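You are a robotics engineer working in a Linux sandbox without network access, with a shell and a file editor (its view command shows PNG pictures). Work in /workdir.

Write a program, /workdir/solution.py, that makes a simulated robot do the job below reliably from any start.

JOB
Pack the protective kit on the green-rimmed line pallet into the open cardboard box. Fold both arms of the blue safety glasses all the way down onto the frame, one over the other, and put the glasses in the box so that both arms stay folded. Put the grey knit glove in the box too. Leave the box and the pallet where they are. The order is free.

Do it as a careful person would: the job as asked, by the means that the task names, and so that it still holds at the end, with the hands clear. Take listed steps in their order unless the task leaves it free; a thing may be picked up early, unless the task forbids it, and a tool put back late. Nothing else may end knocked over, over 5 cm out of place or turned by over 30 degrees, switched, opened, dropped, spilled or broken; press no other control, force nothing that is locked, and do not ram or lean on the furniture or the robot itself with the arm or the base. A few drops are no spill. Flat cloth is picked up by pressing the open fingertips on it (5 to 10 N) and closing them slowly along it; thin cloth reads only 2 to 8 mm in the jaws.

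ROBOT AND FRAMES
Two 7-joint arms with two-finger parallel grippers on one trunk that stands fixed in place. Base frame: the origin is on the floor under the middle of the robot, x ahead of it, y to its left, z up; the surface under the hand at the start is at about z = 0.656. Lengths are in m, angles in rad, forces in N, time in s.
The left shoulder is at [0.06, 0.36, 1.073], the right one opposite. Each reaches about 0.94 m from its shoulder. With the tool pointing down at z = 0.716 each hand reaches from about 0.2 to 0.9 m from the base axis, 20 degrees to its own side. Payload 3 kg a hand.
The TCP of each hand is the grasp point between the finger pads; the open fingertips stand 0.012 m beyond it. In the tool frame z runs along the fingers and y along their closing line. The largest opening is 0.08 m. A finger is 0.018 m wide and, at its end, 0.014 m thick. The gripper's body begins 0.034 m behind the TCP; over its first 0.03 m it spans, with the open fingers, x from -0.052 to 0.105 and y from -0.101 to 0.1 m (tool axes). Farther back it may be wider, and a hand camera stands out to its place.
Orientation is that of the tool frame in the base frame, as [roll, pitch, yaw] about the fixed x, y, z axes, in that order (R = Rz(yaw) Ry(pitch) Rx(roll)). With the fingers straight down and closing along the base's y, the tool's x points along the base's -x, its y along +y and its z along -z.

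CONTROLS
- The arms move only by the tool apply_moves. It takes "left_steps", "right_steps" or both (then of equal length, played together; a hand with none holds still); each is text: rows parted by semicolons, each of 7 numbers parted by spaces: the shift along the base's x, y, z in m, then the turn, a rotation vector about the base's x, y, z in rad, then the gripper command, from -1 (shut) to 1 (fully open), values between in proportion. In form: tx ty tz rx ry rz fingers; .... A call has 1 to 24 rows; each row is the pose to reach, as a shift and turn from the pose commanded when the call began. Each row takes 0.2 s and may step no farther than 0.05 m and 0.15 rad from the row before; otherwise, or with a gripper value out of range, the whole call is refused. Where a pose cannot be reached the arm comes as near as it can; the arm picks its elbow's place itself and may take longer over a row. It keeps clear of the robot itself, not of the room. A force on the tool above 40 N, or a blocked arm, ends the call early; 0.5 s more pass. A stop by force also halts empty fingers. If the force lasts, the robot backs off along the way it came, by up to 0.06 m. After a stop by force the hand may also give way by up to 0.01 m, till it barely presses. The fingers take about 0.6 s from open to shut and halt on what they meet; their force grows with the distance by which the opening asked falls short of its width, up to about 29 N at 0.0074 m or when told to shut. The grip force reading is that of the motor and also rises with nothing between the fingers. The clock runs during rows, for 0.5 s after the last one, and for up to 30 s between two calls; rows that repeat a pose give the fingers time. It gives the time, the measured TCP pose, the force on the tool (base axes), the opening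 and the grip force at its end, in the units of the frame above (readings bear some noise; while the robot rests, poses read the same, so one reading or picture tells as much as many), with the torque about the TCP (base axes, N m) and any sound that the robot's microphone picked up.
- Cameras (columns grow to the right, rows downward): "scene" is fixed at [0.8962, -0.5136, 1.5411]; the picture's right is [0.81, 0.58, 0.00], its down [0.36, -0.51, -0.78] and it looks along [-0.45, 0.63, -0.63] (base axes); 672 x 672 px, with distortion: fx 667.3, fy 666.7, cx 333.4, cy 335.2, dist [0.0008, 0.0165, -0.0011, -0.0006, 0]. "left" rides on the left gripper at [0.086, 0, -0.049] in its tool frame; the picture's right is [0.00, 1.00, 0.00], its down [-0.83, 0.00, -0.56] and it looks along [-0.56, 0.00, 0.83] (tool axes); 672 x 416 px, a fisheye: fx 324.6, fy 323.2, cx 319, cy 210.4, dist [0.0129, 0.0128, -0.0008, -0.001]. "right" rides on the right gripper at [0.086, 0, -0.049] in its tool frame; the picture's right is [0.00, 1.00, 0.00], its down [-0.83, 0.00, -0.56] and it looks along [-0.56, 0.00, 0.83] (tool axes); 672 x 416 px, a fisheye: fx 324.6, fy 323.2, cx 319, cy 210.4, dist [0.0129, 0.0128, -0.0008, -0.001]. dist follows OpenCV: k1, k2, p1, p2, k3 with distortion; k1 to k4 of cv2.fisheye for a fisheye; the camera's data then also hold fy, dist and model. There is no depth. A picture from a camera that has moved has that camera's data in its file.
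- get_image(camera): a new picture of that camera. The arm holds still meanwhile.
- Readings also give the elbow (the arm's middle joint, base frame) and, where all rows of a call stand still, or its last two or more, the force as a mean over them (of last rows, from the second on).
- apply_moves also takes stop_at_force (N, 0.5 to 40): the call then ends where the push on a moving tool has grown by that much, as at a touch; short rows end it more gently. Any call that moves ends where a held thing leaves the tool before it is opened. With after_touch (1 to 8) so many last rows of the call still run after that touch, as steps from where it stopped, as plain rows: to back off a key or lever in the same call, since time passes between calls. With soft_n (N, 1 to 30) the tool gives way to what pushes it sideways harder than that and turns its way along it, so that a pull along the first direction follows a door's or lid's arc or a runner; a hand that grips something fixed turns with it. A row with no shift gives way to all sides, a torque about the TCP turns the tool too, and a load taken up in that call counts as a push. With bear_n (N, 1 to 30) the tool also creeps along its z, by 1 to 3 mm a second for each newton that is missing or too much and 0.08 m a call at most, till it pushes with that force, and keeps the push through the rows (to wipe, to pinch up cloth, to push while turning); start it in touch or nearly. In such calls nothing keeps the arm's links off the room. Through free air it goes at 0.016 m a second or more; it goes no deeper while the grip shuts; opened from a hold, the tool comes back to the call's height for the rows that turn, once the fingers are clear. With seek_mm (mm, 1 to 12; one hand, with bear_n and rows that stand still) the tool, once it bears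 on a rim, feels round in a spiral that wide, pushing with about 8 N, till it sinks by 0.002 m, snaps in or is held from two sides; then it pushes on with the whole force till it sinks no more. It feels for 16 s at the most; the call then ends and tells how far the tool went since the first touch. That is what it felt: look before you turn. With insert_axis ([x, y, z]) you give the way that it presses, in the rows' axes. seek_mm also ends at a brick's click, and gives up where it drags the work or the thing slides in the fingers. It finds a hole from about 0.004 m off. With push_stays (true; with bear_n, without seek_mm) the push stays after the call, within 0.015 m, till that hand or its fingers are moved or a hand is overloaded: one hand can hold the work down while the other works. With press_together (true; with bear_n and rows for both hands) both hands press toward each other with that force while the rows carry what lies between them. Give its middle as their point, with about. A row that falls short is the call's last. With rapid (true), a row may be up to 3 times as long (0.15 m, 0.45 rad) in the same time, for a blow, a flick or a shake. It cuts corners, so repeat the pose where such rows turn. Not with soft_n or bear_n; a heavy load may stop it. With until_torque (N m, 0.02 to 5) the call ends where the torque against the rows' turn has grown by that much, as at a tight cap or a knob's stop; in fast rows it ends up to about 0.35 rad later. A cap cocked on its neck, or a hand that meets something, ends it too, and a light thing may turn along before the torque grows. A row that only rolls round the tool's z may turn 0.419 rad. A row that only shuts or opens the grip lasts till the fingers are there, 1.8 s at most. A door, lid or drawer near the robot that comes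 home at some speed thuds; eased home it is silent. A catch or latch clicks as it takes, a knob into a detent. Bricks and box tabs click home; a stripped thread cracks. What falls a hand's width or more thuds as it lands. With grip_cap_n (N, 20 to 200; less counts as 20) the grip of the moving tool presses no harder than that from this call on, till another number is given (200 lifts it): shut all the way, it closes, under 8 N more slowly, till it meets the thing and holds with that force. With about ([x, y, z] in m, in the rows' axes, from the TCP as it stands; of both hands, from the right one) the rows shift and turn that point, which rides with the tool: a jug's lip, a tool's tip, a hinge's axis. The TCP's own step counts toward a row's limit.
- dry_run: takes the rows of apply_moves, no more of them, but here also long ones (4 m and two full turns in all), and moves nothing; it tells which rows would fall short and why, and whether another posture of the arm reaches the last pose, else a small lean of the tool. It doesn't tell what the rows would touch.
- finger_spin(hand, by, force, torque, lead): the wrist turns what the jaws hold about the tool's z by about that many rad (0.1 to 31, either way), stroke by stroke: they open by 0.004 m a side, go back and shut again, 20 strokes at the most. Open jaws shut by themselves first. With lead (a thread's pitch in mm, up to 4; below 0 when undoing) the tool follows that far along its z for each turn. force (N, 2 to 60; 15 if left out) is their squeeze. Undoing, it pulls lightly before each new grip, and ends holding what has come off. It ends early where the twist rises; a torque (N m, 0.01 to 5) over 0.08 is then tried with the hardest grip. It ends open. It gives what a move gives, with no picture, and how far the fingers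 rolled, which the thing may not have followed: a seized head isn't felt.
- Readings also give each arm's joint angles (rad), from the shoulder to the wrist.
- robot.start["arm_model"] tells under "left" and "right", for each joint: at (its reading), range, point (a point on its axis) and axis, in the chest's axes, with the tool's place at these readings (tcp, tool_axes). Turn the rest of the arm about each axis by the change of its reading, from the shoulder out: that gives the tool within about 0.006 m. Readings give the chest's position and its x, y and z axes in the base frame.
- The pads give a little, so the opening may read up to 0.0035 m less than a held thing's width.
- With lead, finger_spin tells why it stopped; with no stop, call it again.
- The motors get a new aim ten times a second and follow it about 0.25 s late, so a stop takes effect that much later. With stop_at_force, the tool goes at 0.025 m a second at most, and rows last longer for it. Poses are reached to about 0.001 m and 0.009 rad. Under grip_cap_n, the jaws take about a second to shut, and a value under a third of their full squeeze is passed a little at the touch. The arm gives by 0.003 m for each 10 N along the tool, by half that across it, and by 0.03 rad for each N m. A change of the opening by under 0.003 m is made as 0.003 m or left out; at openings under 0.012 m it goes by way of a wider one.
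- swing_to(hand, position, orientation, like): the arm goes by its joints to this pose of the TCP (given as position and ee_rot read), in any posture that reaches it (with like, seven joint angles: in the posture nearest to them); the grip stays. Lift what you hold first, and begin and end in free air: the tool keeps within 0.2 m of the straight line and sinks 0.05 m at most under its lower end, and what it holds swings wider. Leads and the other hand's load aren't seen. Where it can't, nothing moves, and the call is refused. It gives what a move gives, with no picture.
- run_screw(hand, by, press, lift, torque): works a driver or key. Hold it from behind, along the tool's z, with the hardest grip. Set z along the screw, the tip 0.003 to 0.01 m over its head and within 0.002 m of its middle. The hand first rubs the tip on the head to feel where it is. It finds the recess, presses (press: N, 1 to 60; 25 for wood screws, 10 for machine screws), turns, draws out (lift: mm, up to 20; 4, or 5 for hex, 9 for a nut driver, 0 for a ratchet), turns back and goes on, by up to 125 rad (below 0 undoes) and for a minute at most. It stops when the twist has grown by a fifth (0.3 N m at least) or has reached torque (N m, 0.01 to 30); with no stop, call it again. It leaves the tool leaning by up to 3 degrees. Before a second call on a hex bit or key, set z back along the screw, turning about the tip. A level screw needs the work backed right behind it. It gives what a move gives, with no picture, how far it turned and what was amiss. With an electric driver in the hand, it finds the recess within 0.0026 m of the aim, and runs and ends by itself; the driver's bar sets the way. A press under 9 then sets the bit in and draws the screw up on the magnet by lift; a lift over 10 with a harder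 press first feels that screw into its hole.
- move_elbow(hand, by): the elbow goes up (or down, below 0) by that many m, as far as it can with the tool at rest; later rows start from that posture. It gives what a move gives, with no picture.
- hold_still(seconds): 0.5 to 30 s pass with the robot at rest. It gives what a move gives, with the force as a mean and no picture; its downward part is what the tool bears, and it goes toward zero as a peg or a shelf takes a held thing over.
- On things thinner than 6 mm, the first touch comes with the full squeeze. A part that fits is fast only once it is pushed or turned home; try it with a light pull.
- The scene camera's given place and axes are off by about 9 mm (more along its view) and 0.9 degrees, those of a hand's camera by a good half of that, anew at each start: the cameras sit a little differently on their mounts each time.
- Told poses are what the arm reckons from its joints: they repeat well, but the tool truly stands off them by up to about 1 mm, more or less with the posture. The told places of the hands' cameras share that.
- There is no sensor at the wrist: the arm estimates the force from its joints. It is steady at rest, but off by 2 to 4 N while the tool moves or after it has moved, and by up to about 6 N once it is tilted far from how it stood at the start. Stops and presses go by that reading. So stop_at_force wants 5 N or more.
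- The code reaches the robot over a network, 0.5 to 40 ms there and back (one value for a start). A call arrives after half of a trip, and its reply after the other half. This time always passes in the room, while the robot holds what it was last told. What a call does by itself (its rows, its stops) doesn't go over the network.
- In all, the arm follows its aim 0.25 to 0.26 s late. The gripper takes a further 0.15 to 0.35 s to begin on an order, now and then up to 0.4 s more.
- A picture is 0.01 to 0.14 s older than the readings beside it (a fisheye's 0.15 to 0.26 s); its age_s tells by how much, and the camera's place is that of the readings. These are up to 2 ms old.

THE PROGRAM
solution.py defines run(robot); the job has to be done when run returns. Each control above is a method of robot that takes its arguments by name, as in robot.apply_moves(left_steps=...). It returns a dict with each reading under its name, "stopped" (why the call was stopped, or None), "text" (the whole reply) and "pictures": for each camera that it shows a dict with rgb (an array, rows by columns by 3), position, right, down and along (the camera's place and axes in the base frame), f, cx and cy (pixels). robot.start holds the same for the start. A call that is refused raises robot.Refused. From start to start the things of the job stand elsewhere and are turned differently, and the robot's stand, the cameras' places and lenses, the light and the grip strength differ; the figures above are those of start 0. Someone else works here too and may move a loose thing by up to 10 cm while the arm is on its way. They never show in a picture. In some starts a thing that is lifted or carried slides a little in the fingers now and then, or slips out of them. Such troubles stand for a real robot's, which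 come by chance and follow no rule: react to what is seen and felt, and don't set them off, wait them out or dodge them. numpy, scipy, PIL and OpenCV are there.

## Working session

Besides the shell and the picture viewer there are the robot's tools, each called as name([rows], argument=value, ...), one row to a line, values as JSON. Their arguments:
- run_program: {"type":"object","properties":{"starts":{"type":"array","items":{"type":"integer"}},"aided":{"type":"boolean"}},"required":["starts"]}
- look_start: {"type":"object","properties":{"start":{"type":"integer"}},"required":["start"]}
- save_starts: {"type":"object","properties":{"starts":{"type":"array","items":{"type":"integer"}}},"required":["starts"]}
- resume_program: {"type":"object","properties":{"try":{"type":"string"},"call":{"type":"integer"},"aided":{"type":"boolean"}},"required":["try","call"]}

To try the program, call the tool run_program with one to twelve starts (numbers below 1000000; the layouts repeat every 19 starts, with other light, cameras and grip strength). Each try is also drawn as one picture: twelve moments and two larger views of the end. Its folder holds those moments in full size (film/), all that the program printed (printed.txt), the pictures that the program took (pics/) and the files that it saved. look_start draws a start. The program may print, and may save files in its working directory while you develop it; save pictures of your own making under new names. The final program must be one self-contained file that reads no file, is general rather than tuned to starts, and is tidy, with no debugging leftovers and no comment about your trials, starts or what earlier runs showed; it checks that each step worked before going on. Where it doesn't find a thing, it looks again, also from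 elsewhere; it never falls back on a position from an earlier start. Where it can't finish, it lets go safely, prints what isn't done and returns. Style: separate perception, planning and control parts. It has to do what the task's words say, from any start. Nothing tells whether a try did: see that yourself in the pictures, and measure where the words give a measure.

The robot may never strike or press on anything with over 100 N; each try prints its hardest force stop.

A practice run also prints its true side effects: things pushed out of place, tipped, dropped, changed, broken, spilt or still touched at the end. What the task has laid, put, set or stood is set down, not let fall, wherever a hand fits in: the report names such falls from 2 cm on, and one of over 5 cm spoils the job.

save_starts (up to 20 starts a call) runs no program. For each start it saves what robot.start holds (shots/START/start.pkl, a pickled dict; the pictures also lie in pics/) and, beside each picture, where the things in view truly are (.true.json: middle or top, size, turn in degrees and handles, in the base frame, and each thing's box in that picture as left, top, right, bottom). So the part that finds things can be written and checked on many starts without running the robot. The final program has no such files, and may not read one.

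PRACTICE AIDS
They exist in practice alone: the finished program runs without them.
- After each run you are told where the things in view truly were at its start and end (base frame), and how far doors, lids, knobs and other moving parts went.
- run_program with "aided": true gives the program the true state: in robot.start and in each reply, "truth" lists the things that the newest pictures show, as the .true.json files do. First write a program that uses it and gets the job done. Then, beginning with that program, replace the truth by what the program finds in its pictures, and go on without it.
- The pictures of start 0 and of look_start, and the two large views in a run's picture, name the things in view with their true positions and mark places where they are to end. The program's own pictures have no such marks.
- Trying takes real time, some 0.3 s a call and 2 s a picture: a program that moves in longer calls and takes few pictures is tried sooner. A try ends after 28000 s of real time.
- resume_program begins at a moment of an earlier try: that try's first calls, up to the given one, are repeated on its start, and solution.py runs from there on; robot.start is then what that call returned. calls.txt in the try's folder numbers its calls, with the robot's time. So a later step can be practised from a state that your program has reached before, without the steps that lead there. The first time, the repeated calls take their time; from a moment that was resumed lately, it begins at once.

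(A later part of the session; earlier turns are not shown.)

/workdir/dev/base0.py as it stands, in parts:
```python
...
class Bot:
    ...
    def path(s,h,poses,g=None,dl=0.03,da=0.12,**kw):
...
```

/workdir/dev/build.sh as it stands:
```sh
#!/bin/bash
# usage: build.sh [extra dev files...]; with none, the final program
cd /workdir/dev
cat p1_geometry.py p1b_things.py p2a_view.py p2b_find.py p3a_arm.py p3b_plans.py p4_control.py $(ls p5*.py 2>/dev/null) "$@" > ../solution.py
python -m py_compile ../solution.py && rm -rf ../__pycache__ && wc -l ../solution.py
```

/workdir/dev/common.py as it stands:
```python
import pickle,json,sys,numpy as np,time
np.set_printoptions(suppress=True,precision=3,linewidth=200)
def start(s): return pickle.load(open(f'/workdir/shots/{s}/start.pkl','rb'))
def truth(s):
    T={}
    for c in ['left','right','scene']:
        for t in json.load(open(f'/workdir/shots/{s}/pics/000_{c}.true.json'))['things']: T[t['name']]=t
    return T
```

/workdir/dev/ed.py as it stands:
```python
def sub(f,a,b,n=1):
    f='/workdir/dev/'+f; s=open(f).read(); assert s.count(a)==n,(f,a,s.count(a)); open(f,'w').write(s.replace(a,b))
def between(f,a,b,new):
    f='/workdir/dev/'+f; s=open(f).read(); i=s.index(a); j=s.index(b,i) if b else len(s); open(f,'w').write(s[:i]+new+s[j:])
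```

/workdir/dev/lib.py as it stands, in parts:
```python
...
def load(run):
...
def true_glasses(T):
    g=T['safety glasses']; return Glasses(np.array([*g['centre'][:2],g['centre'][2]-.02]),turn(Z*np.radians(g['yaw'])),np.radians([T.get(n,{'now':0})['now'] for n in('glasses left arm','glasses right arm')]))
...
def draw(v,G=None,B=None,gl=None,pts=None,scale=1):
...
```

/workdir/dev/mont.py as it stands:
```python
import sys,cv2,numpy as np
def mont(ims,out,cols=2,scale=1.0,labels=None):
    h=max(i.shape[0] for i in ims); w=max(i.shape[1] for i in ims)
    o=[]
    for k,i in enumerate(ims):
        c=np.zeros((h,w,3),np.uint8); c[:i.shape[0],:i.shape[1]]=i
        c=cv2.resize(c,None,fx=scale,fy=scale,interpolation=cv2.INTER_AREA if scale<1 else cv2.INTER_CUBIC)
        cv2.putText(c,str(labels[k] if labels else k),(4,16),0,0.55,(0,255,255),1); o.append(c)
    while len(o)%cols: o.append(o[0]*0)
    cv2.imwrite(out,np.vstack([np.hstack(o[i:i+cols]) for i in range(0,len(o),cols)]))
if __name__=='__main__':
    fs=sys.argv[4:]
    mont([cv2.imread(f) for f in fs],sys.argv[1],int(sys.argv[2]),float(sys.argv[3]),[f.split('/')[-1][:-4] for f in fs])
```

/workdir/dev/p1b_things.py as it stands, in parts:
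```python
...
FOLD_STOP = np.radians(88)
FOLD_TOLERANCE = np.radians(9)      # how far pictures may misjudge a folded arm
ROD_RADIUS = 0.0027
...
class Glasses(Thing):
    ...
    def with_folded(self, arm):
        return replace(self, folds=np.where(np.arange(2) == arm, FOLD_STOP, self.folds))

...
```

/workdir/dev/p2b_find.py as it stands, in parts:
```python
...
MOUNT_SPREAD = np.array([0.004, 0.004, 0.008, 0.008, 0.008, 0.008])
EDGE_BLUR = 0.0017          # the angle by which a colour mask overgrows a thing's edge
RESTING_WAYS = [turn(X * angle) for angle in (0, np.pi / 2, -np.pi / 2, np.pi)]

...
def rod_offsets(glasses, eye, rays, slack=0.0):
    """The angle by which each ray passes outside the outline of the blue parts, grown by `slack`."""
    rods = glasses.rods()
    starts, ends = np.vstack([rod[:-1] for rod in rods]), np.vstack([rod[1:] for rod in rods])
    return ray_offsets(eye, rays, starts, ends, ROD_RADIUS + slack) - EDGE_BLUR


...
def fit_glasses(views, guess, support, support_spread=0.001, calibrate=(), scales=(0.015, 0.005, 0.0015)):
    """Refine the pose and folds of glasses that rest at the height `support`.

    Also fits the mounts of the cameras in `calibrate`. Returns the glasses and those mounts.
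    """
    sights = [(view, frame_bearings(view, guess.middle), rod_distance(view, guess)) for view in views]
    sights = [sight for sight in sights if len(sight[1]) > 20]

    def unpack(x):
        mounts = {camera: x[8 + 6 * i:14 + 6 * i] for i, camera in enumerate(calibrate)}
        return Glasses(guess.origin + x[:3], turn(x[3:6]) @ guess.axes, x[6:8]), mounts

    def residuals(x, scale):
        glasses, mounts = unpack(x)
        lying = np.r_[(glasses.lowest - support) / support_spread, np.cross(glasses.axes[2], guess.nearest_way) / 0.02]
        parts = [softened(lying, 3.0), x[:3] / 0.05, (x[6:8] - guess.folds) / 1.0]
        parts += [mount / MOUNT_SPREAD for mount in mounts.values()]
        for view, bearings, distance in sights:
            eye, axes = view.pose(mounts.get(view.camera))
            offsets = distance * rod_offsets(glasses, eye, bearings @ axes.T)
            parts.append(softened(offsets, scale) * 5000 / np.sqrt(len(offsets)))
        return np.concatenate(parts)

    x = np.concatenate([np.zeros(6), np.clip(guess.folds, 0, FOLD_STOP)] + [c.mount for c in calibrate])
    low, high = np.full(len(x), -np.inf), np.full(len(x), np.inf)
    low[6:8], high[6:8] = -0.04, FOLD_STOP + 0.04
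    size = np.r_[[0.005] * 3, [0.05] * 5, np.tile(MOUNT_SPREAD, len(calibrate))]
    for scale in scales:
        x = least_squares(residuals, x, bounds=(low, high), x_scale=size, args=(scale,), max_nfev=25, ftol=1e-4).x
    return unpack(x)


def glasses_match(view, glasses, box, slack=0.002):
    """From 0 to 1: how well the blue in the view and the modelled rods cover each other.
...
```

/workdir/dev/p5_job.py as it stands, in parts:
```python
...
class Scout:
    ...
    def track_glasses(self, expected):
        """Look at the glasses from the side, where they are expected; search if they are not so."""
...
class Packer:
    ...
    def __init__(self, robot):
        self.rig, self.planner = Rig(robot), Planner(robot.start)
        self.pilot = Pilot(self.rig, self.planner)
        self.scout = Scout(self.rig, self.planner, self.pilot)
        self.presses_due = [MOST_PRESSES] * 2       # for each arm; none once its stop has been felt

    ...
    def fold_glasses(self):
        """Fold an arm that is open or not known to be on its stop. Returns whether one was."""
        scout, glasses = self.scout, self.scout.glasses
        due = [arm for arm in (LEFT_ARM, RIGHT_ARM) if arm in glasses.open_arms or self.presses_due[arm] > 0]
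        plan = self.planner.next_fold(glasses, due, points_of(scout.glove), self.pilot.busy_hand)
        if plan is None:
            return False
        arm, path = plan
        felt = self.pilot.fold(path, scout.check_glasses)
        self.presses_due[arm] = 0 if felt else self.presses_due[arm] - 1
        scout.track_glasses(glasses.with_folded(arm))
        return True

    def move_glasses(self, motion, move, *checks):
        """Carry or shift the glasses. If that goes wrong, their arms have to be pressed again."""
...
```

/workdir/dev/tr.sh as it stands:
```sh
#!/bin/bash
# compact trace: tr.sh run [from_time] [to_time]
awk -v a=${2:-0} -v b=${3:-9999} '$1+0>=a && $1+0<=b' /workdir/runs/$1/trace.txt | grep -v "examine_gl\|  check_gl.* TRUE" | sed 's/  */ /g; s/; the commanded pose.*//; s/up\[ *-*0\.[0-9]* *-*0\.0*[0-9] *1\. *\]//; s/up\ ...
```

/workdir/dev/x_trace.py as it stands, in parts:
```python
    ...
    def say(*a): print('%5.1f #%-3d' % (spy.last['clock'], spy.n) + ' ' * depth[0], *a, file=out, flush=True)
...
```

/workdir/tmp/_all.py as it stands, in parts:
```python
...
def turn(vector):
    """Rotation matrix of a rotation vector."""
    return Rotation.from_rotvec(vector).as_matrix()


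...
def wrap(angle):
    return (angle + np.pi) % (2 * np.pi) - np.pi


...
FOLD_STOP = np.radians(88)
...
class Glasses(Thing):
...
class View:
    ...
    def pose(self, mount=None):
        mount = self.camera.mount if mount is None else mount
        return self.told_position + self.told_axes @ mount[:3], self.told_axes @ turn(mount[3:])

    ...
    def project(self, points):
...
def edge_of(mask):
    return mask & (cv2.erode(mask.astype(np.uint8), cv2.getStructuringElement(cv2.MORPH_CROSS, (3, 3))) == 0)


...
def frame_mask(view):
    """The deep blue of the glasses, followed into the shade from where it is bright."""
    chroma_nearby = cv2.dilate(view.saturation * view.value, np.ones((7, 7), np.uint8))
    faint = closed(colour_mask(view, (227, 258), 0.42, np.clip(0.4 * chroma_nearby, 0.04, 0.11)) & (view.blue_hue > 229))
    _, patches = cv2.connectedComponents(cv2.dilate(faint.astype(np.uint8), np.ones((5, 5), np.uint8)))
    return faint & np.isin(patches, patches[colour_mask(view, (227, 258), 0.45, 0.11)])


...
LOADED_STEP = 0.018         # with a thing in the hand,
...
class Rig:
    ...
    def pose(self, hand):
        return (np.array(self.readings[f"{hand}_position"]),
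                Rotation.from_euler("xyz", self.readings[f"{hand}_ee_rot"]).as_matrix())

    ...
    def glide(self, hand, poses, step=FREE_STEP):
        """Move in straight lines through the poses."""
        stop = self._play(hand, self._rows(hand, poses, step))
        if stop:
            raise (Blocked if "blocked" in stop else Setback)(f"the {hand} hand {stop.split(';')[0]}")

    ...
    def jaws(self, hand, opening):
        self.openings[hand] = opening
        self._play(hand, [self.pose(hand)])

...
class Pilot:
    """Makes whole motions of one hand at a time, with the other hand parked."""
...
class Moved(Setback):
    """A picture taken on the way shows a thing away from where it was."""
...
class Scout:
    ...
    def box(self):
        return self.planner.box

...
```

View /workdir/tmp/a.png

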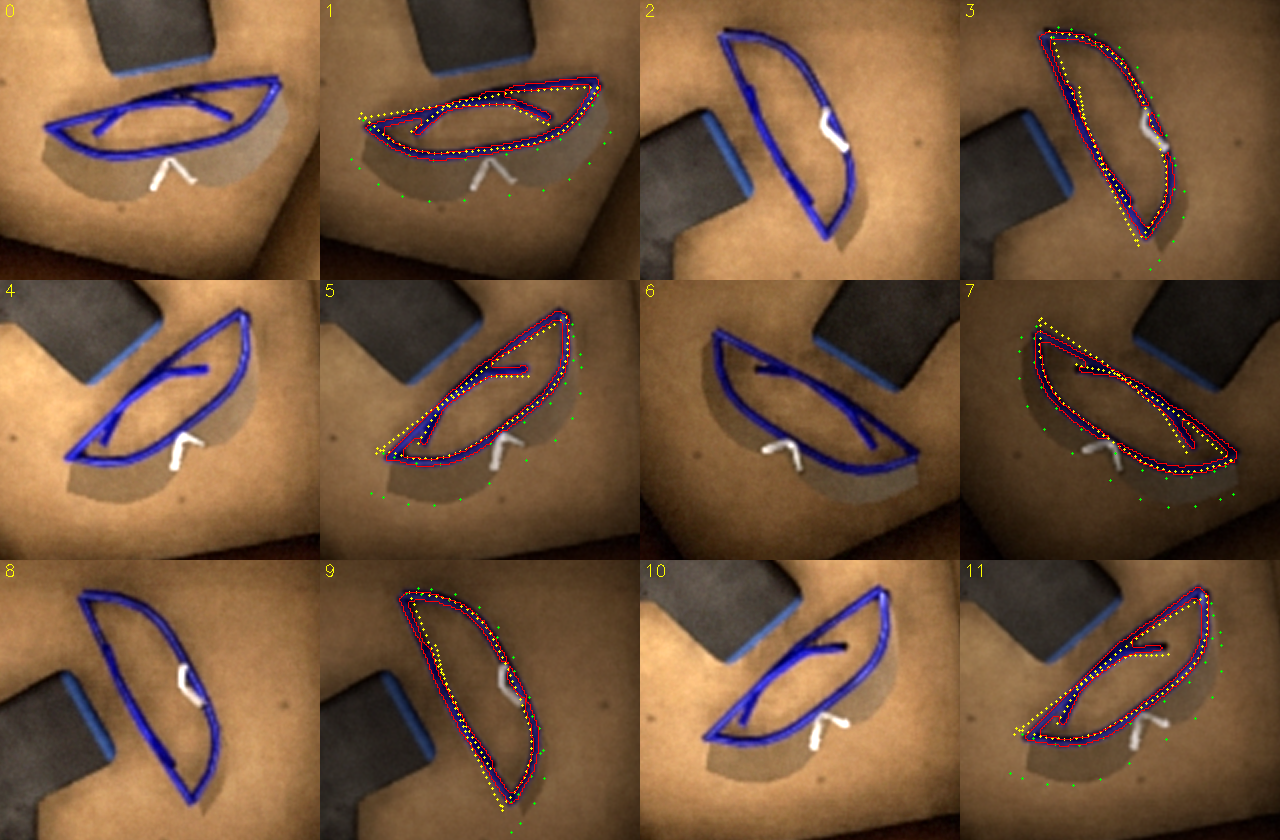

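```bash
cd /workdir/dev; cp p2b_find.py /workdir/tmp/p2b_old.py; cat > t_fit.py <<'E'
from lib import *
import os
rng=np.random.default_rng(0); R={0:[],1:[]}; t0=time.time()
for run in sorted(glob.glob('/workdir/runs/01[34]_*')):
    S,C,V=load(os.path.basename(run))
    for i,v in enumerate(V):
        if v.tag!='track_glasses' or 'safety glasses' not in v.T or 'glasses left arm' not in v.T or 'glasses right arm' not in v.T: continue
        T=true_glasses(v.T); inb=int(T.origin[2]>.723)
        g=Glasses(T.origin+np.r_[rng.normal(0,.003,2),0],turn(Z*rng.normal(0,.04))@T.axes,T.folds)
        G,_=fit_glasses([v],g,T.origin[2])
        R[inb].append([1e3*np.linalg.norm(G.origin-T.origin),abs(np.degrees(wrap(G.yaw-T.yaw))),*np.abs(np.degrees(G.folds-T.folds)),glasses_match(v,G,v.B) or 0])
for k in R:
    a=np.array(R[k]); print('box' if k else 'pallet',len(a),'med',np.median(a,0).round(2),'p90',np.percentile(a[:,:4],90,0).round(1),'max',a[:,:4].max(0).round(1),'match low',np.sort(a[:,4])[:5].round(2))
print(time.time()-t0)
E
python t_fit.py; python - <<'E'
from ed import *
sub('p2b_find.py','''EDGE_BLUR = 0.0017          # the angle by which a colour mask overgrows a thing's edge
''','''EDGE_BLUR = 0.0017          # the angle by which a colour mask overgrows a thing's edge on a dark ground
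''')
sub('p2b_find.py','''    Also fits the mounts of the cameras in `calibrate`. Returns the glasses and those mounts.
''','''    Also fits how much thinner the blue looks on its ground, and the mounts of the cameras in `calibrate`.
    Returns the glasses and those mounts.
''')
sub('p2b_find.py','x[8 + 6 * i:14 + 6 * i]','x[9 + 6 * i:15 + 6 * i]')
sub('p2b_find.py','(x[6:8] - guess.folds) / 1.0]','(x[6:8] - guess.folds) / 1.0, x[8:9] / 0.004]')
sub('p2b_find.py','offsets = distance * rod_offsets(glasses, eye, bearings @ axes.T)','offsets = distance * (rod_offsets(glasses, eye, bearings @ axes.T) + x[8])')
sub('p2b_find.py','np.clip(guess.folds, 0, FOLD_STOP)] +','np.clip(guess.folds, 0, FOLD_STOP), [EDGE_BLUR]] +')
sub('p2b_find.py','low[6:8], high[6:8] = -0.04, FOLD_STOP + 0.04','low[6:9], high[6:9] = (-0.04, -0.04, -0.001), (FOLD_STOP + 0.04, FOLD_STOP + 0.04, 0.005)')
sub('p2b_find.py','[0.05] * 5, np.tile','[0.05] * 5, 0.002, np.tile')
E
python t_fit.py
```

```text
pallet 43 med [1.3  0.24 0.48 0.71 1.  ] p90 [2.1 0.7 1.  1.3] max [2.8 1.  2.  1.9] match low [0.96 0.98 0.98 0.98 0.99]
box 35 med [3.35 0.99 2.08 1.58 0.96] p90 [5.3 3.  2.7 3.2] max [6.  3.9 6.2 6.5] match low [0.43 0.52 0.56 0.61 0.74]
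11.273823738098145
pallet 43 med [1.23 0.26 0.47 0.55 1.  ] p90 [2.2 0.7 1.2 1.1] max [2.6 1.  1.6 1.8] match low [0.97 0.98 0.98 0.99 0.99]
box 35 med [1.25 0.44 0.38 0.7  1.  ] p90 [2.1 0.8 0.9 1.7] max [6.  1.  2.3 4.1] match low [0.43 0.81 0.86 0.93 0.94]
9.32986855506897
```

```bash
cd /workdir/dev; python - <<'E'
from ed import *
sub('p5_job.py','''        self.presses_due[arm] = 0 if felt else self.presses_due[arm] - 1
        scout.track_glasses(glasses.with_folded(arm))
''','''        scout.track_glasses(glasses.with_folded(arm))
        seen = scout.glasses is not None and scout.glasses.folds[arm] > FOLD_STOP - FOLD_TOLERANCE / 2
        self.presses_due[arm] = 0 if felt and seen else self.presses_due[arm] - 1
''')
sub('p5_job.py','none once its stop has been felt','none once it is felt and seen on its stop')
sub('p1b_things.py','FOLD_TOLERANCE = np.radians(9) ','FOLD_TOLERANCE = np.radians(6) ')
E
cat > t_y.py <<'E'
from lib import *
import os
ims=[]
for run in sorted(glob.glob('/workdir/runs/01[34]_*')):
    S,C,V=load(os.path.basename(run))
    for i,v in enumerate(V):
        if v.tag!='track_glasses' or 'safety glasses' not in v.T or 'glasses left arm' not in v.T or 'glasses right arm' not in v.T: continue
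        T=true_glasses(v.T)
        if T.origin[2]<.723: continue
        G,_=fit_glasses([v],T,T.origin[2]); m=glasses_match(v,G,v.B)
        if m<.9 or np.abs(G.folds-T.folds).max()>.05:
            print(run[-8:],i,m,np.degrees(G.folds).round(1))
            im=draw(v,scale=2); im=np.clip(im*1.6,0,255).astype(np.uint8); k=cv2.resize(frame_mask(v).astype(np.uint8),None,fx=2,fy=2,interpolation=cv2.INTER_NEAREST)
            im2=draw(v,G=G,scale=2); im2[edge_of(k>0)]=(0,0,255)
            c=(v.project(G.middle)*2).astype(int); x,y=np.clip(c-[160,140],0,[1344-320,832-280]); ims+= [im[y:y+280,x:x+320],im2[y:y+280,x:x+320]]
mont(ims[:12],'/workdir/tmp/a.png',4)
E
python t_y.py
```

```text
_start30 18 0.8598130841121495 [89. 87.]
_start30 26 0.822429906542056 [87.3 86.8]
```

View /workdir/tmp/a.png

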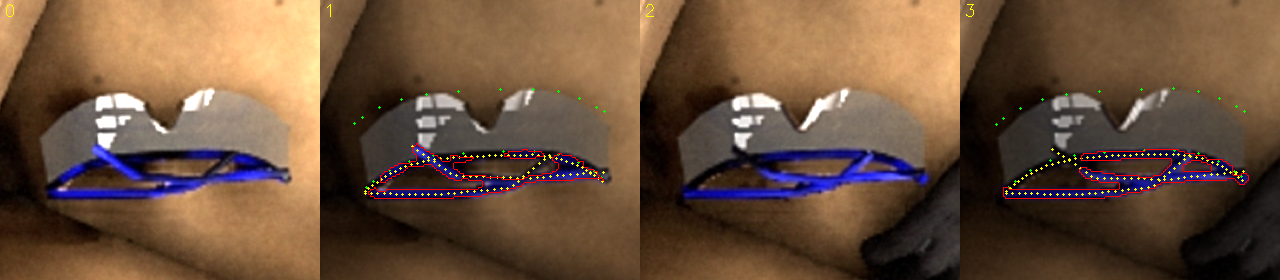

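```bash
cd /workdir/dev; cat > x_tip.py <<'E'


# ---------------- dev only: tip the glasses over on purpose, to practise the recovery ----------------
_pick = Pilot.pick
_tips = []
def pick(self, take, hold, check):
    _pick(self, take, hold, check)
    hand = take.hand
    want = 1 if self.planner.box.origin[0] > 0.6 else 2
    if isinstance(hold.thing, Glasses) and not hold.thing.open_arms and len(_tips) < want:
        _tips.append(1)
        p, R = self.rig.pose(hand)
        up = p + 0.095 * Z
        self.rig.glide(hand, [(up, R), (up, turn(hold.thing.axes[:, 0] * 1.05) @ R)], LOADED_STEP)
        self.rig.jaws(hand, 0.08)
        self.rig.glide(hand, [(up + .03 * Z, self.rig.pose(hand)[1]), (up + .03 * Z, R)])
        self.rig.robot.say('TIP')
        raise Moved('tipped on purpose')
Pilot.pick = pick
E
./build.sh x_log.py x_tip.py x_trace.py
```

```text
1942 ../solution.py
```

run_program(starts=[39,46,51,52], aided=true)

```text
start 39: the program ran to its end; ended at 359 s after 225 calls; force stops 0; side effects: glasses was dropped, not set down; safety glasses was let fall 10 cm into its place; picture: runs/020_start39/film.png
truly, at the start (base frame, m): glasses left arm middle [0.467, -0.288, 0.82], turned to 0.0 degrees (shut 0.0, open 88.0); glasses right arm middle [0.534, -0.161, 0.82], turned to 0.0 degrees (shut 0.0, open 88.0); safety glasses middle [0.513, -0.232, 0.74], turned 59.0 degrees; open carton top [0.647, 0.195, 0.726], turned -85.0 degrees; knit glove middle [0.688, -0.153, 0.733]; open cardboard box middle [0.644, 0.193, 0.84], turned -85.0 degrees
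truly, at the end (base frame, m): glasses left arm middle [0.717, 0.234, 0.74], turned to 87.7 degrees (shut 0.0, open 88.0); glasses right arm middle [0.692, 0.231, 0.732], turned to 88.0 degrees (shut 0.0, open 88.0); safety glasses middle [0.701, 0.256, 0.75], turned -173.0 degrees; open carton top [0.647, 0.195, 0.726], turned -85.0 degrees; knit glove middle [0.667, 0.136, 0.739]; open cardboard box middle [0.644, 0.193, 0.84], turned -85.0 degrees; second core drill carriage lock middle [0.554, 0.858, 1.094], turned to 0.0 degrees (shut 0.0, open 180.0)
truly, parts that move: glasses left arm turns from 0 (shut) to 88 (open) degrees: 0 at the start, 0 to 88 on the way, 87.7 at the end; glasses right arm turns from 0 (shut) to 88 (open) degrees: 0 at the start, 0 to 88 on the way, 88 at the end; second core drill carriage lock turns from 0 (shut) to 180 (open) degrees: 0 at the start, 0 to 0 on the way, 0 at the end; first pallet turntable turns from 0 (shut) to 360 (open) degrees: 0 at the start, 0 to 0 on the way, 0 at the end; conveyor roller turns from 0 (shut) to 360 (open) degrees: 0 at the start, 0 to 0 on the way, 0 at the end; conveyor roller turns from 0 (shut) to 360 (open) degrees: 0 at the start, 0 to 0 on the way, 0 at the end; conveyor roller turns from 0 (shut) to 360 (open) degrees: 0 at the start, 0 to 0 on the way, 0 at the end; conveyor roller turns from 0 (shut) to 360 (open) degrees: 0 at the start, 0 to 0 on the way, 0 at the end
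Looking again: tipped on purpose.
Looking again: the left hand stopped in row 19 (left hand): the held thing left the tool.
The glasses are folded and packed, and so is the glove.

start 46: the program ran to its end; ended at 367 s after 208 calls; force stops 0; side effects: none; picture: runs/020_start46/film.png
truly, at the start (base frame, m): glasses left arm middle [0.601, -0.248, 0.82], turned to 0.0 degrees (shut 0.0, open 88.0); glasses right arm middle [0.458, -0.23, 0.82], turned to 0.0 degrees (shut 0.0, open 88.0); safety glasses middle [0.532, -0.224, 0.74], turned 170.0 degrees; open carton top [0.544, 0.172, 0.726], turned -2.0 degrees; knit glove middle [0.738, -0.203, 0.733]; open cardboard box middle [0.546, 0.169, 0.84], turned -2.0 degrees
truly, at the end (base frame, m): glasses left arm middle [0.474, 0.164, 0.769], turned to 88.0 degrees (shut 0.0, open 88.0); glasses right arm middle [0.449, 0.156, 0.769], turned to 88.0 degrees (shut 0.0, open 88.0); safety glasses middle [0.462, 0.175, 0.746], turned 179.0 degrees; open carton top [0.544, 0.172, 0.726], turned -2.0 degrees; knit glove middle [0.607, 0.161, 0.739]; open cardboard box middle [0.546, 0.169, 0.84], turned -2.0 degrees
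truly, parts that move: glasses left arm turns from 0 (shut) to 88 (open) degrees: 0 at the start, 0 to 88 on the way, 88 at the end; glasses right arm turns from 0 (shut) to 88 (open) degrees: 0 at the start, 0 to 88 on the way, 88 at the end; first pallet turntable turns from 0 (shut) to 360 (open) degrees: 0 at the start, 0 to 0 on the way, 0 at the end; conveyor roller turns from 0 (shut) to 360 (open) degrees: 0 at the start, 0 to 0.3 on the way, 0.3 at the end; conveyor roller turns from 0 (shut) to 360 (open) degrees: 0 at the start, 0 to 0.3 on the way, 0.3 at the end; conveyor roller turns from 0 (shut) to 360 (open) degrees: 0 at the start, 0 to 0.2 on the way, 0 at the end; conveyor roller turns from 0 (shut) to 360 (open) degrees: 0 at the start, 0 to 0.3 on the way, 0.3 at the end; conveyor roller turns from 0 (shut) to 360 (open) degrees: 0 at the start, 0 to 0 on the way, 0 at the end
Looking again: tipped on purpose.
Looking again: tipped on purpose.
Looking again: the right hand does not hold its thing.
The glasses are folded and packed, and so is the glove.

start 51: the program ran to its end; ended at 275 s after 163 calls; force stops 0; side effects: none; picture: runs/020_start51/film.png
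truly, at the start (base frame, m): glasses left arm middle [0.459, -0.26, 0.82], turned to 0.0 degrees (shut 0.0, open 88.0); glasses right arm middle [0.507, -0.124, 0.82], turned to 0.0 degrees (shut 0.0, open 88.0); safety glasses middle [0.497, -0.198, 0.74], turned 67.0 degrees; open carton top [0.663, 0.19, 0.726], turned -155.0 degrees; knit glove middle [0.688, -0.153, 0.733]; open cardboard box middle [0.66, 0.192, 0.84], turned -155.0 degrees
truly, at the end (base frame, m): glasses left arm middle [0.702, 0.23, 0.74], turned to 88.0 degrees (shut 0.0, open 88.0); glasses right arm middle [0.681, 0.244, 0.732], turned to 87.8 degrees (shut 0.0, open 88.0); safety glasses middle [0.706, 0.256, 0.75], turned 144.0 degrees; open carton top [0.663, 0.19, 0.726], turned -155.0 degrees; knit glove middle [0.642, 0.154, 0.739]; open cardboard box middle [0.66, 0.192, 0.84], turned -155.0 degrees
truly, parts that move: glasses left arm turns from 0 (shut) to 88 (open) degrees: 0 at the start, 0 to 88 on the way, 88 at the end; glasses right arm turns from 0 (shut) to 88 (open) degrees: 0 at the start, 0 to 88 on the way, 87.8 at the end; first pallet turntable turns from 0 (shut) to 360 (open) degrees: 0 at the start, 0 to 0 on the way, 0 at the end; conveyor roller turns from 0 (shut) to 360 (open) degrees: 0 at the start, 0 to 0.1 on the way, 0.1 at the end; conveyor roller turns from 0 (shut) to 360 (open) degrees: 0 at the start, 0 to 0.1 on the way, 0.1 at the end; conveyor roller turns from 0 (shut) to 360 (open) degrees: 0 at the start, 0 to 0 on the way, 0 at the end; conveyor roller turns from 0 (shut) to 360 (open) degrees: 0 at the start, 0 to 0.1 on the way, 0.1 at the end; conveyor roller turns from 0 (shut) to 360 (open) degrees: 0 at the start, 0 to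 0 on the way, 0 at the end
Looking again: tipped on purpose.
The glasses are folded and packed, and so is the glove.

start 52: the program ran to its end; ended at 319 s after 203 calls; force stops 0; side effects: glasses on the floor; glasses was dropped, not set down; picture: runs/020_start52/film.png
truly, at the start (base frame, m): glasses left arm middle [0.567, -0.255, 0.82], turned to 0.0 degrees (shut 0.0, open 88.0); glasses right arm middle [0.424, -0.269, 0.82], turned to 0.0 degrees (shut 0.0, open 88.0); safety glasses middle [0.495, -0.247, 0.74], turned -177.0 degrees; open carton top [0.482, 0.121, 0.726], turned -168.0 degrees; knit glove middle [0.688, -0.203, 0.733]; open cardboard box middle [0.479, 0.123, 0.84], turned -168.0 degrees
truly, at the end (base frame, m): open carton top [0.483, 0.125, 0.726], turned -168.0 degrees; knit glove middle [0.482, 0.096, 0.739]; open cardboard box middle [0.48, 0.127, 0.84], turned -168.0 degrees
truly, parts that move: glasses left arm turns from 0 (shut) to 88 (open) degrees: 0 at the start, 0 to 88 on the way, 69.7 at the end; glasses right arm turns from 0 (shut) to 88 (open) degrees: 0 at the start, 0 to 88 on the way, 74.2 at the end; first pallet turntable turns from 0 (shut) to 360 (open) degrees: 0 at the start, -0.4 to 0 on the way, -0.4 at the end; conveyor roller turns from 0 (shut) to 360 (open) degrees: 0 at the start, 0 to 5.5 on the way, 5.4 at the end; conveyor roller turns from 0 (shut) to 360 (open) degrees: 0 at the start, 0 to 5.5 on the way, 5.4 at the end; conveyor roller turns from 0 (shut) to 360 (open) degrees: 0 at the start, -0.5 to 5.4 on the way, -0.5 at the end; conveyor roller turns from 0 (shut) to 360 (open) degrees: 0 at the start, 0 to 5.5 on the way, 5.4 at the end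; conveyor roller turns from 0 (shut) to 360 (open) degrees: 0 at the start, -0.5 to 0 on the way, -0.5 at the end
Looking again: the right hand stopped in row 6 (right hand): the held thing left the tool.
Not done: the glasses are not seen to be folded; the glasses are not seen in the box.
```

```bash
cd /workdir; for s in 39 46 51 52; do echo == $s; dev/tr.sh 020_start$s 105 | grep -v "find_glasses\|measure_box\|track_glove" | cut -c1-175 | head -26; done
```

```text
== 39
112.4 #67 track_glasses off2mm/0d G[ 0.514 -0.232 0.72 ] y58  f[87.5 87. ] TRUE [0.513, -0.233, 0.74] y58.0 tilt0 f[88.0, 88.0] pic14
112.4 #67 >carry l[[ 0.486 -0.276 0.741] s20]l[[0.693 0.26 0.748] s4] at[-0.052 0. 0.021] turn127
131.0 #76 feel False left0.0006 F[-0.9, -0.8, 1.6] w0.0699 clr139
133.6 #78 check_grip w0.0378 z0.740
139.2 #81 TIP
139.2 #81 >put_back l[[ 0.486 -0.276 0.741] s20]
144.3 #84 !carry Moved('tipped on purpose')
170.4 #105 track_glasses off39mm/11d G[ 0.489 -0.218 0.746] y70 up[ 0. -1. 0.01] f[88.7 88.2] TRUE [0.47, -0.211, 0.744] y69.0 tilt86 f[87.9, 88.0] pic21
178.3 #109 >carry l[[ 0.457 -0.23 0.739] s6]l[[0.701 0.261 0.746] s4] at[-0.022 0.007 0.025] turn116
194.0 #118 feel False left0.0010 F[0.4, -2.5, 1.4] w0.0800 clr97
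196.3 #120 check_grip w0.0471 z0.739
201.7 #121 check_grip w0.0471 z1.100
209.6 #125 STOP stopped in row 19 (left hand): the held thing left the tool
209.6 #125 >put_back l[[ 0.457 -0.23 0.739] s6]
215.1 #128 !carry Setback('the left hand stopped in row 19 (left hand): the held thing left the tool')
245.6 #155 track_glasses off537mm/118d G[0.699 0.276 0.751] y-172 up[ 0. -1. 0.01] f[88. 89.9] TRUE [0.701, 0.256, 0.75] y-173.0 tilt86 f[87.7, 88.0] pic32
261.1 #168 bare_top TRUE [0.688, -0.153, 0.733] pic35
261.1 #168 >shift r[[ 0.644 -0.128 0.737] s14]r[[ 0.608 -0.179 0.749] s68] at[0.043 0. 0.017] turn30
274.4 #176 feel False left0.0012 F[-0.4, 0.3, 1.1] w0.0800 clr38
279.2 #179 check_grip w0.0078 z0.736
283.3 #180 check_grip w0.0078 z0.770
286.0 #181 feel False left0.0010 F[0.0, 0.6, 1.2] w0.0078 clr59
302.2 #193 >carry l[[ 0.606 -0.181 0.737] s20]l[[0.714 0.147 0.755] s9] at[ 0.043 -0. 0.017] turn-168
316.2 #201 feel False left0.0004 F[-0.7, -0.2, 0.4] w0.0793 clr45
321.8 #206 check_grip w0.0090 z0.737
327.8 #208 check_grip w0.0088 z1.100
== 46
107.9 #67 track_glasses off1mm/-0d G[ 0.533 -0.223 0.72 ] y170  f[87.5 88.1] TRUE [0.532, -0.223, 0.74] y170.0 tilt0 f[88.0, 88.0] pic14
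107.9 #67 >carry r[[ 0.584 -0.232 0.741] s17]r[[0.516 0.173 0.748] s17] at[-0.052 0. 0.021] turn8
124.4 #75 feel False left0.0006 F[0.3, -0.2, 0.2] w0.0700 clr129
127.0 #77 check_grip w0.0375 z0.741
135.4 #80 TIP
135.4 #80 >put_back r[[ 0.584 -0.232 0.741] s17]
140.4 #83 !carry Moved('tipped on purpose')
156.8 #93 track_glasses off30mm/-24d G[ 0.555 -0.243 0.72 ] y146  f[87.9 88.2] TRUE [0.555, -0.243, 0.74] y146.0 tilt0 f[88.0, 88.0] pic18
161.4 #97 >carry r[[ 0.598 -0.273 0.741] s17]r[[0.516 0.173 0.748] s17] at[-0.052 0. 0.021] turn32
179.3 #105 feel False left0.0006 F[1.2, -0.3, 0.3] w0.0700 clr171
181.9 #107 check_grip w0.0375 z0.741
190.1 #110 TIP
190.1 #110 >put_back r[[ 0.598 -0.273 0.741] s17]
194.8 #113 !carry Moved('tipped on purpose')
210.4 #123 track_glasses off39mm/-36d G[ 0.564 -0.281 0.72 ] y109  f[87.7 87.8] TRUE [0.563, -0.281, 0.74] y109.0 tilt0 f[88.0, 88.0] pic23
214.6 #127 >carry r[[ 0.581 -0.33 0.741] s17]r[[0.516 0.171 0.748] s18] at[-0.052 0. 0.021] turn69
231.0 #135 feel False left0.0007 F[0.7, -1.4, 1.0] w0.0700 clr226
233.2 #137 check_grip w0.0375 z0.741
238.6 #138 check_grip w0.0375 z1.100
247.1 #142 check_grip w0.0375 z0.768
249.9 #143 feel False left0.0002 F[0.5, -0.6, -0.3] w0.0375 clr20
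260.7 #150 track_glasses off4mm/1d G[0.461 0.176 0.726] y179  f[87.9 88.5] TRUE [0.462, 0.175, 0.746] y179.0 tilt0 f[88.0, 88.0] pic28
260.7 #150 >carry r[[ 0.694 -0.177 0.737] s20]r[[0.6 0.202 0.755] s10] at[ 0.043 -0. 0.017] turn-24
273.3 #158 feel False left0.0002 F[1.0, 0.3, 1.4] w0.0795 clr80
277.8 #160 check_grip w0.0157 z0.738
280.0 #161 STOP stopped in row 10 (right hand): the held thing left the tool
== 51
109.8 #67 track_glasses off1mm/-0d G[ 0.499 -0.198 0.72 ] y66  f[87.3 88.1] TRUE [0.497, -0.198, 0.74] y67.0 tilt0 f[88.0, 88.0] pic14
109.8 #67 >carry l[[ 0.478 -0.245 0.741] s17]l[[0.742 0.201 0.748] s1] at[-0.052 0. 0.021] turn19
128.1 #76 feel False left0.0006 F[-0.1, -0.6, 0.0] w0.0701 clr113
130.0 #78 check_grip w0.0373 z0.741
135.6 #81 TIP
135.6 #81 >put_back l[[ 0.478 -0.245 0.741] s17]
140.6 #84 !carry Moved('tipped on purpose')
162.4 #104 track_glasses off40mm/-9d G[ 0.471 -0.183 0.746] y57 up[ 0.01 -1. 0.01] f[88.3 88.2] TRUE [0.453, -0.174, 0.744] y57.0 tilt86 f[87.9, 88.0] pic21
172.9 #109 >carry l[[ 0.438 -0.188 0.739] s4]l[[0.719 0.241 0.746] s-4] at[-0.022 0.007 0.025] turn88
189.5 #118 feel False left0.0003 F[1.6, 0.7, -0.4] w0.0800 clr66
191.8 #120 check_grip w0.0470 z0.739
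197.2 #121 check_grip w0.0462 z1.100
205.3 #125 check_grip w0.0464 z0.766
208.1 #126 feel False left0.0016 F[1.1, 0.2, 2.9] w0.0464 clr9
219.0 #133 track_glasses off4mm/-1d G[0.719 0.272 0.753] y144 up[ 0. -1. -0.] f[88.7 88.7] TRUE [0.706, 0.256, 0.75] y144.0 tilt86 f[88.0, 87.8] pic26
219.0 #133 >carry r[[ 0.646 -0.126 0.737] s14]r[[0.599 0.177 0.755] s2] at[0.043 0. 0.017] turn3
234.2 #142 feel False left0.0005 F[-2.0, 1.4, -1.1] w0.0800 clr39
237.1 #144 check_grip w0.0131 z0.738
242.4 #145 check_grip w0.0069 z1.099
250.1 #149 check_grip w0.0067 z0.775
252.9 #150 feel True left0.0064 F[-1.8, -0.3, 2.6] w0.0069 clr17
272.3 #162 track_glasses off1mm/0d G[0.718 0.273 0.752] y145 up[ 0. -1. 0.01] f[88.6 88. ] TRUE [0.706, 0.256, 0.75] y144.0 tilt86 f[88.0, 87.8] pic31
275.4 #163 END cpu 22
== 52
107.7 #63 feel True left0.0088 F[-1.1, -1.3, 0.0] w0.0000 clr87
117.1 #69 track_glasses off0mm/0d G[ 0.495 -0.247 0.72 ] y-177  f[87.7 88.1] TRUE [0.495, -0.246, 0.74] y-177.0 tilt0 f[88.0, 88.0] pic14
117.1 #69 >carry r[[ 0.547 -0.244 0.741] s17]r[[0.455 0.114 0.748] s19] at[-0.052 -0. 0.021] turn10
134.6 #77 feel False left0.0007 F[0.7, 0.5, -0.2] w0.0700 clr80
137.0 #79 check_grip w0.0376 z0.741
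141.0 #80 STOP stopped in row 17 (right hand): the arm was blocked
141.0 #80 >put_back r[[ 0.547 -0.244 0.741] s17]
142.6 #81 STOP stopped in row 6 (right hand): the held thing left the tool
142.6 #81 !put_back Setback('the right hand stopped in row 6 (right hand): the held thing left the tool')
202.9 #128 track_glasses TRUE [0.524, -0.602, 0.024] y127.0 tilt87 f[69.7, 74.2] pic29
210.3 #133 >carry r[[ 0.642 -0.174 0.737] s20]r[[0.514 0.137 0.755] s20] at[0.043 0. 0.017] turn-100
222.4 #141 feel False left0.0008 F[-2.1, -0.3, 0.1] w0.0801 clr38
225.4 #143 check_grip w0.0178 z0.737
230.9 #144 check_grip w0.0117 z1.099
243.4 #148 check_grip w0.0022 z0.775
246.3 #149 feel True left0.0072 F[-1.2, -0.8, 1.6] w0.0022 clr36
316.2 #202 track_glasses TRUE [0.524, -0.602, 0.024] y127.0 tilt87 f[69.7, 74.2] pic47
319.4 #203 END cpu 29
```

```bash
cd /workdir && wc -l dev/p*.py && cat dev/build.sh
```

```text
  132 dev/p1_geometry.py
  120 dev/p1b_things.py
  168 dev/p2a_view.py
  353 dev/p2b_find.py
  116 dev/p3a_arm.py
  395 dev/p3b_plans.py
  221 dev/p4_control.py
  331 dev/p5_job.py
 1836 total
#!/bin/bash
# usage: build.sh [extra dev files...]; with none, the final program
cd /workdir/dev
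cat p1_geometry.py p1b_things.py p2a_view.py p2b_find.py p3a_arm.py p3b_plans.py p4_control.py $(ls p5*.py 2>/dev/null) "$@" > ../solution.py
python -m py_compile ../solution.py && rm -rf ../__pycache__ && wc -l ../solution.py
```

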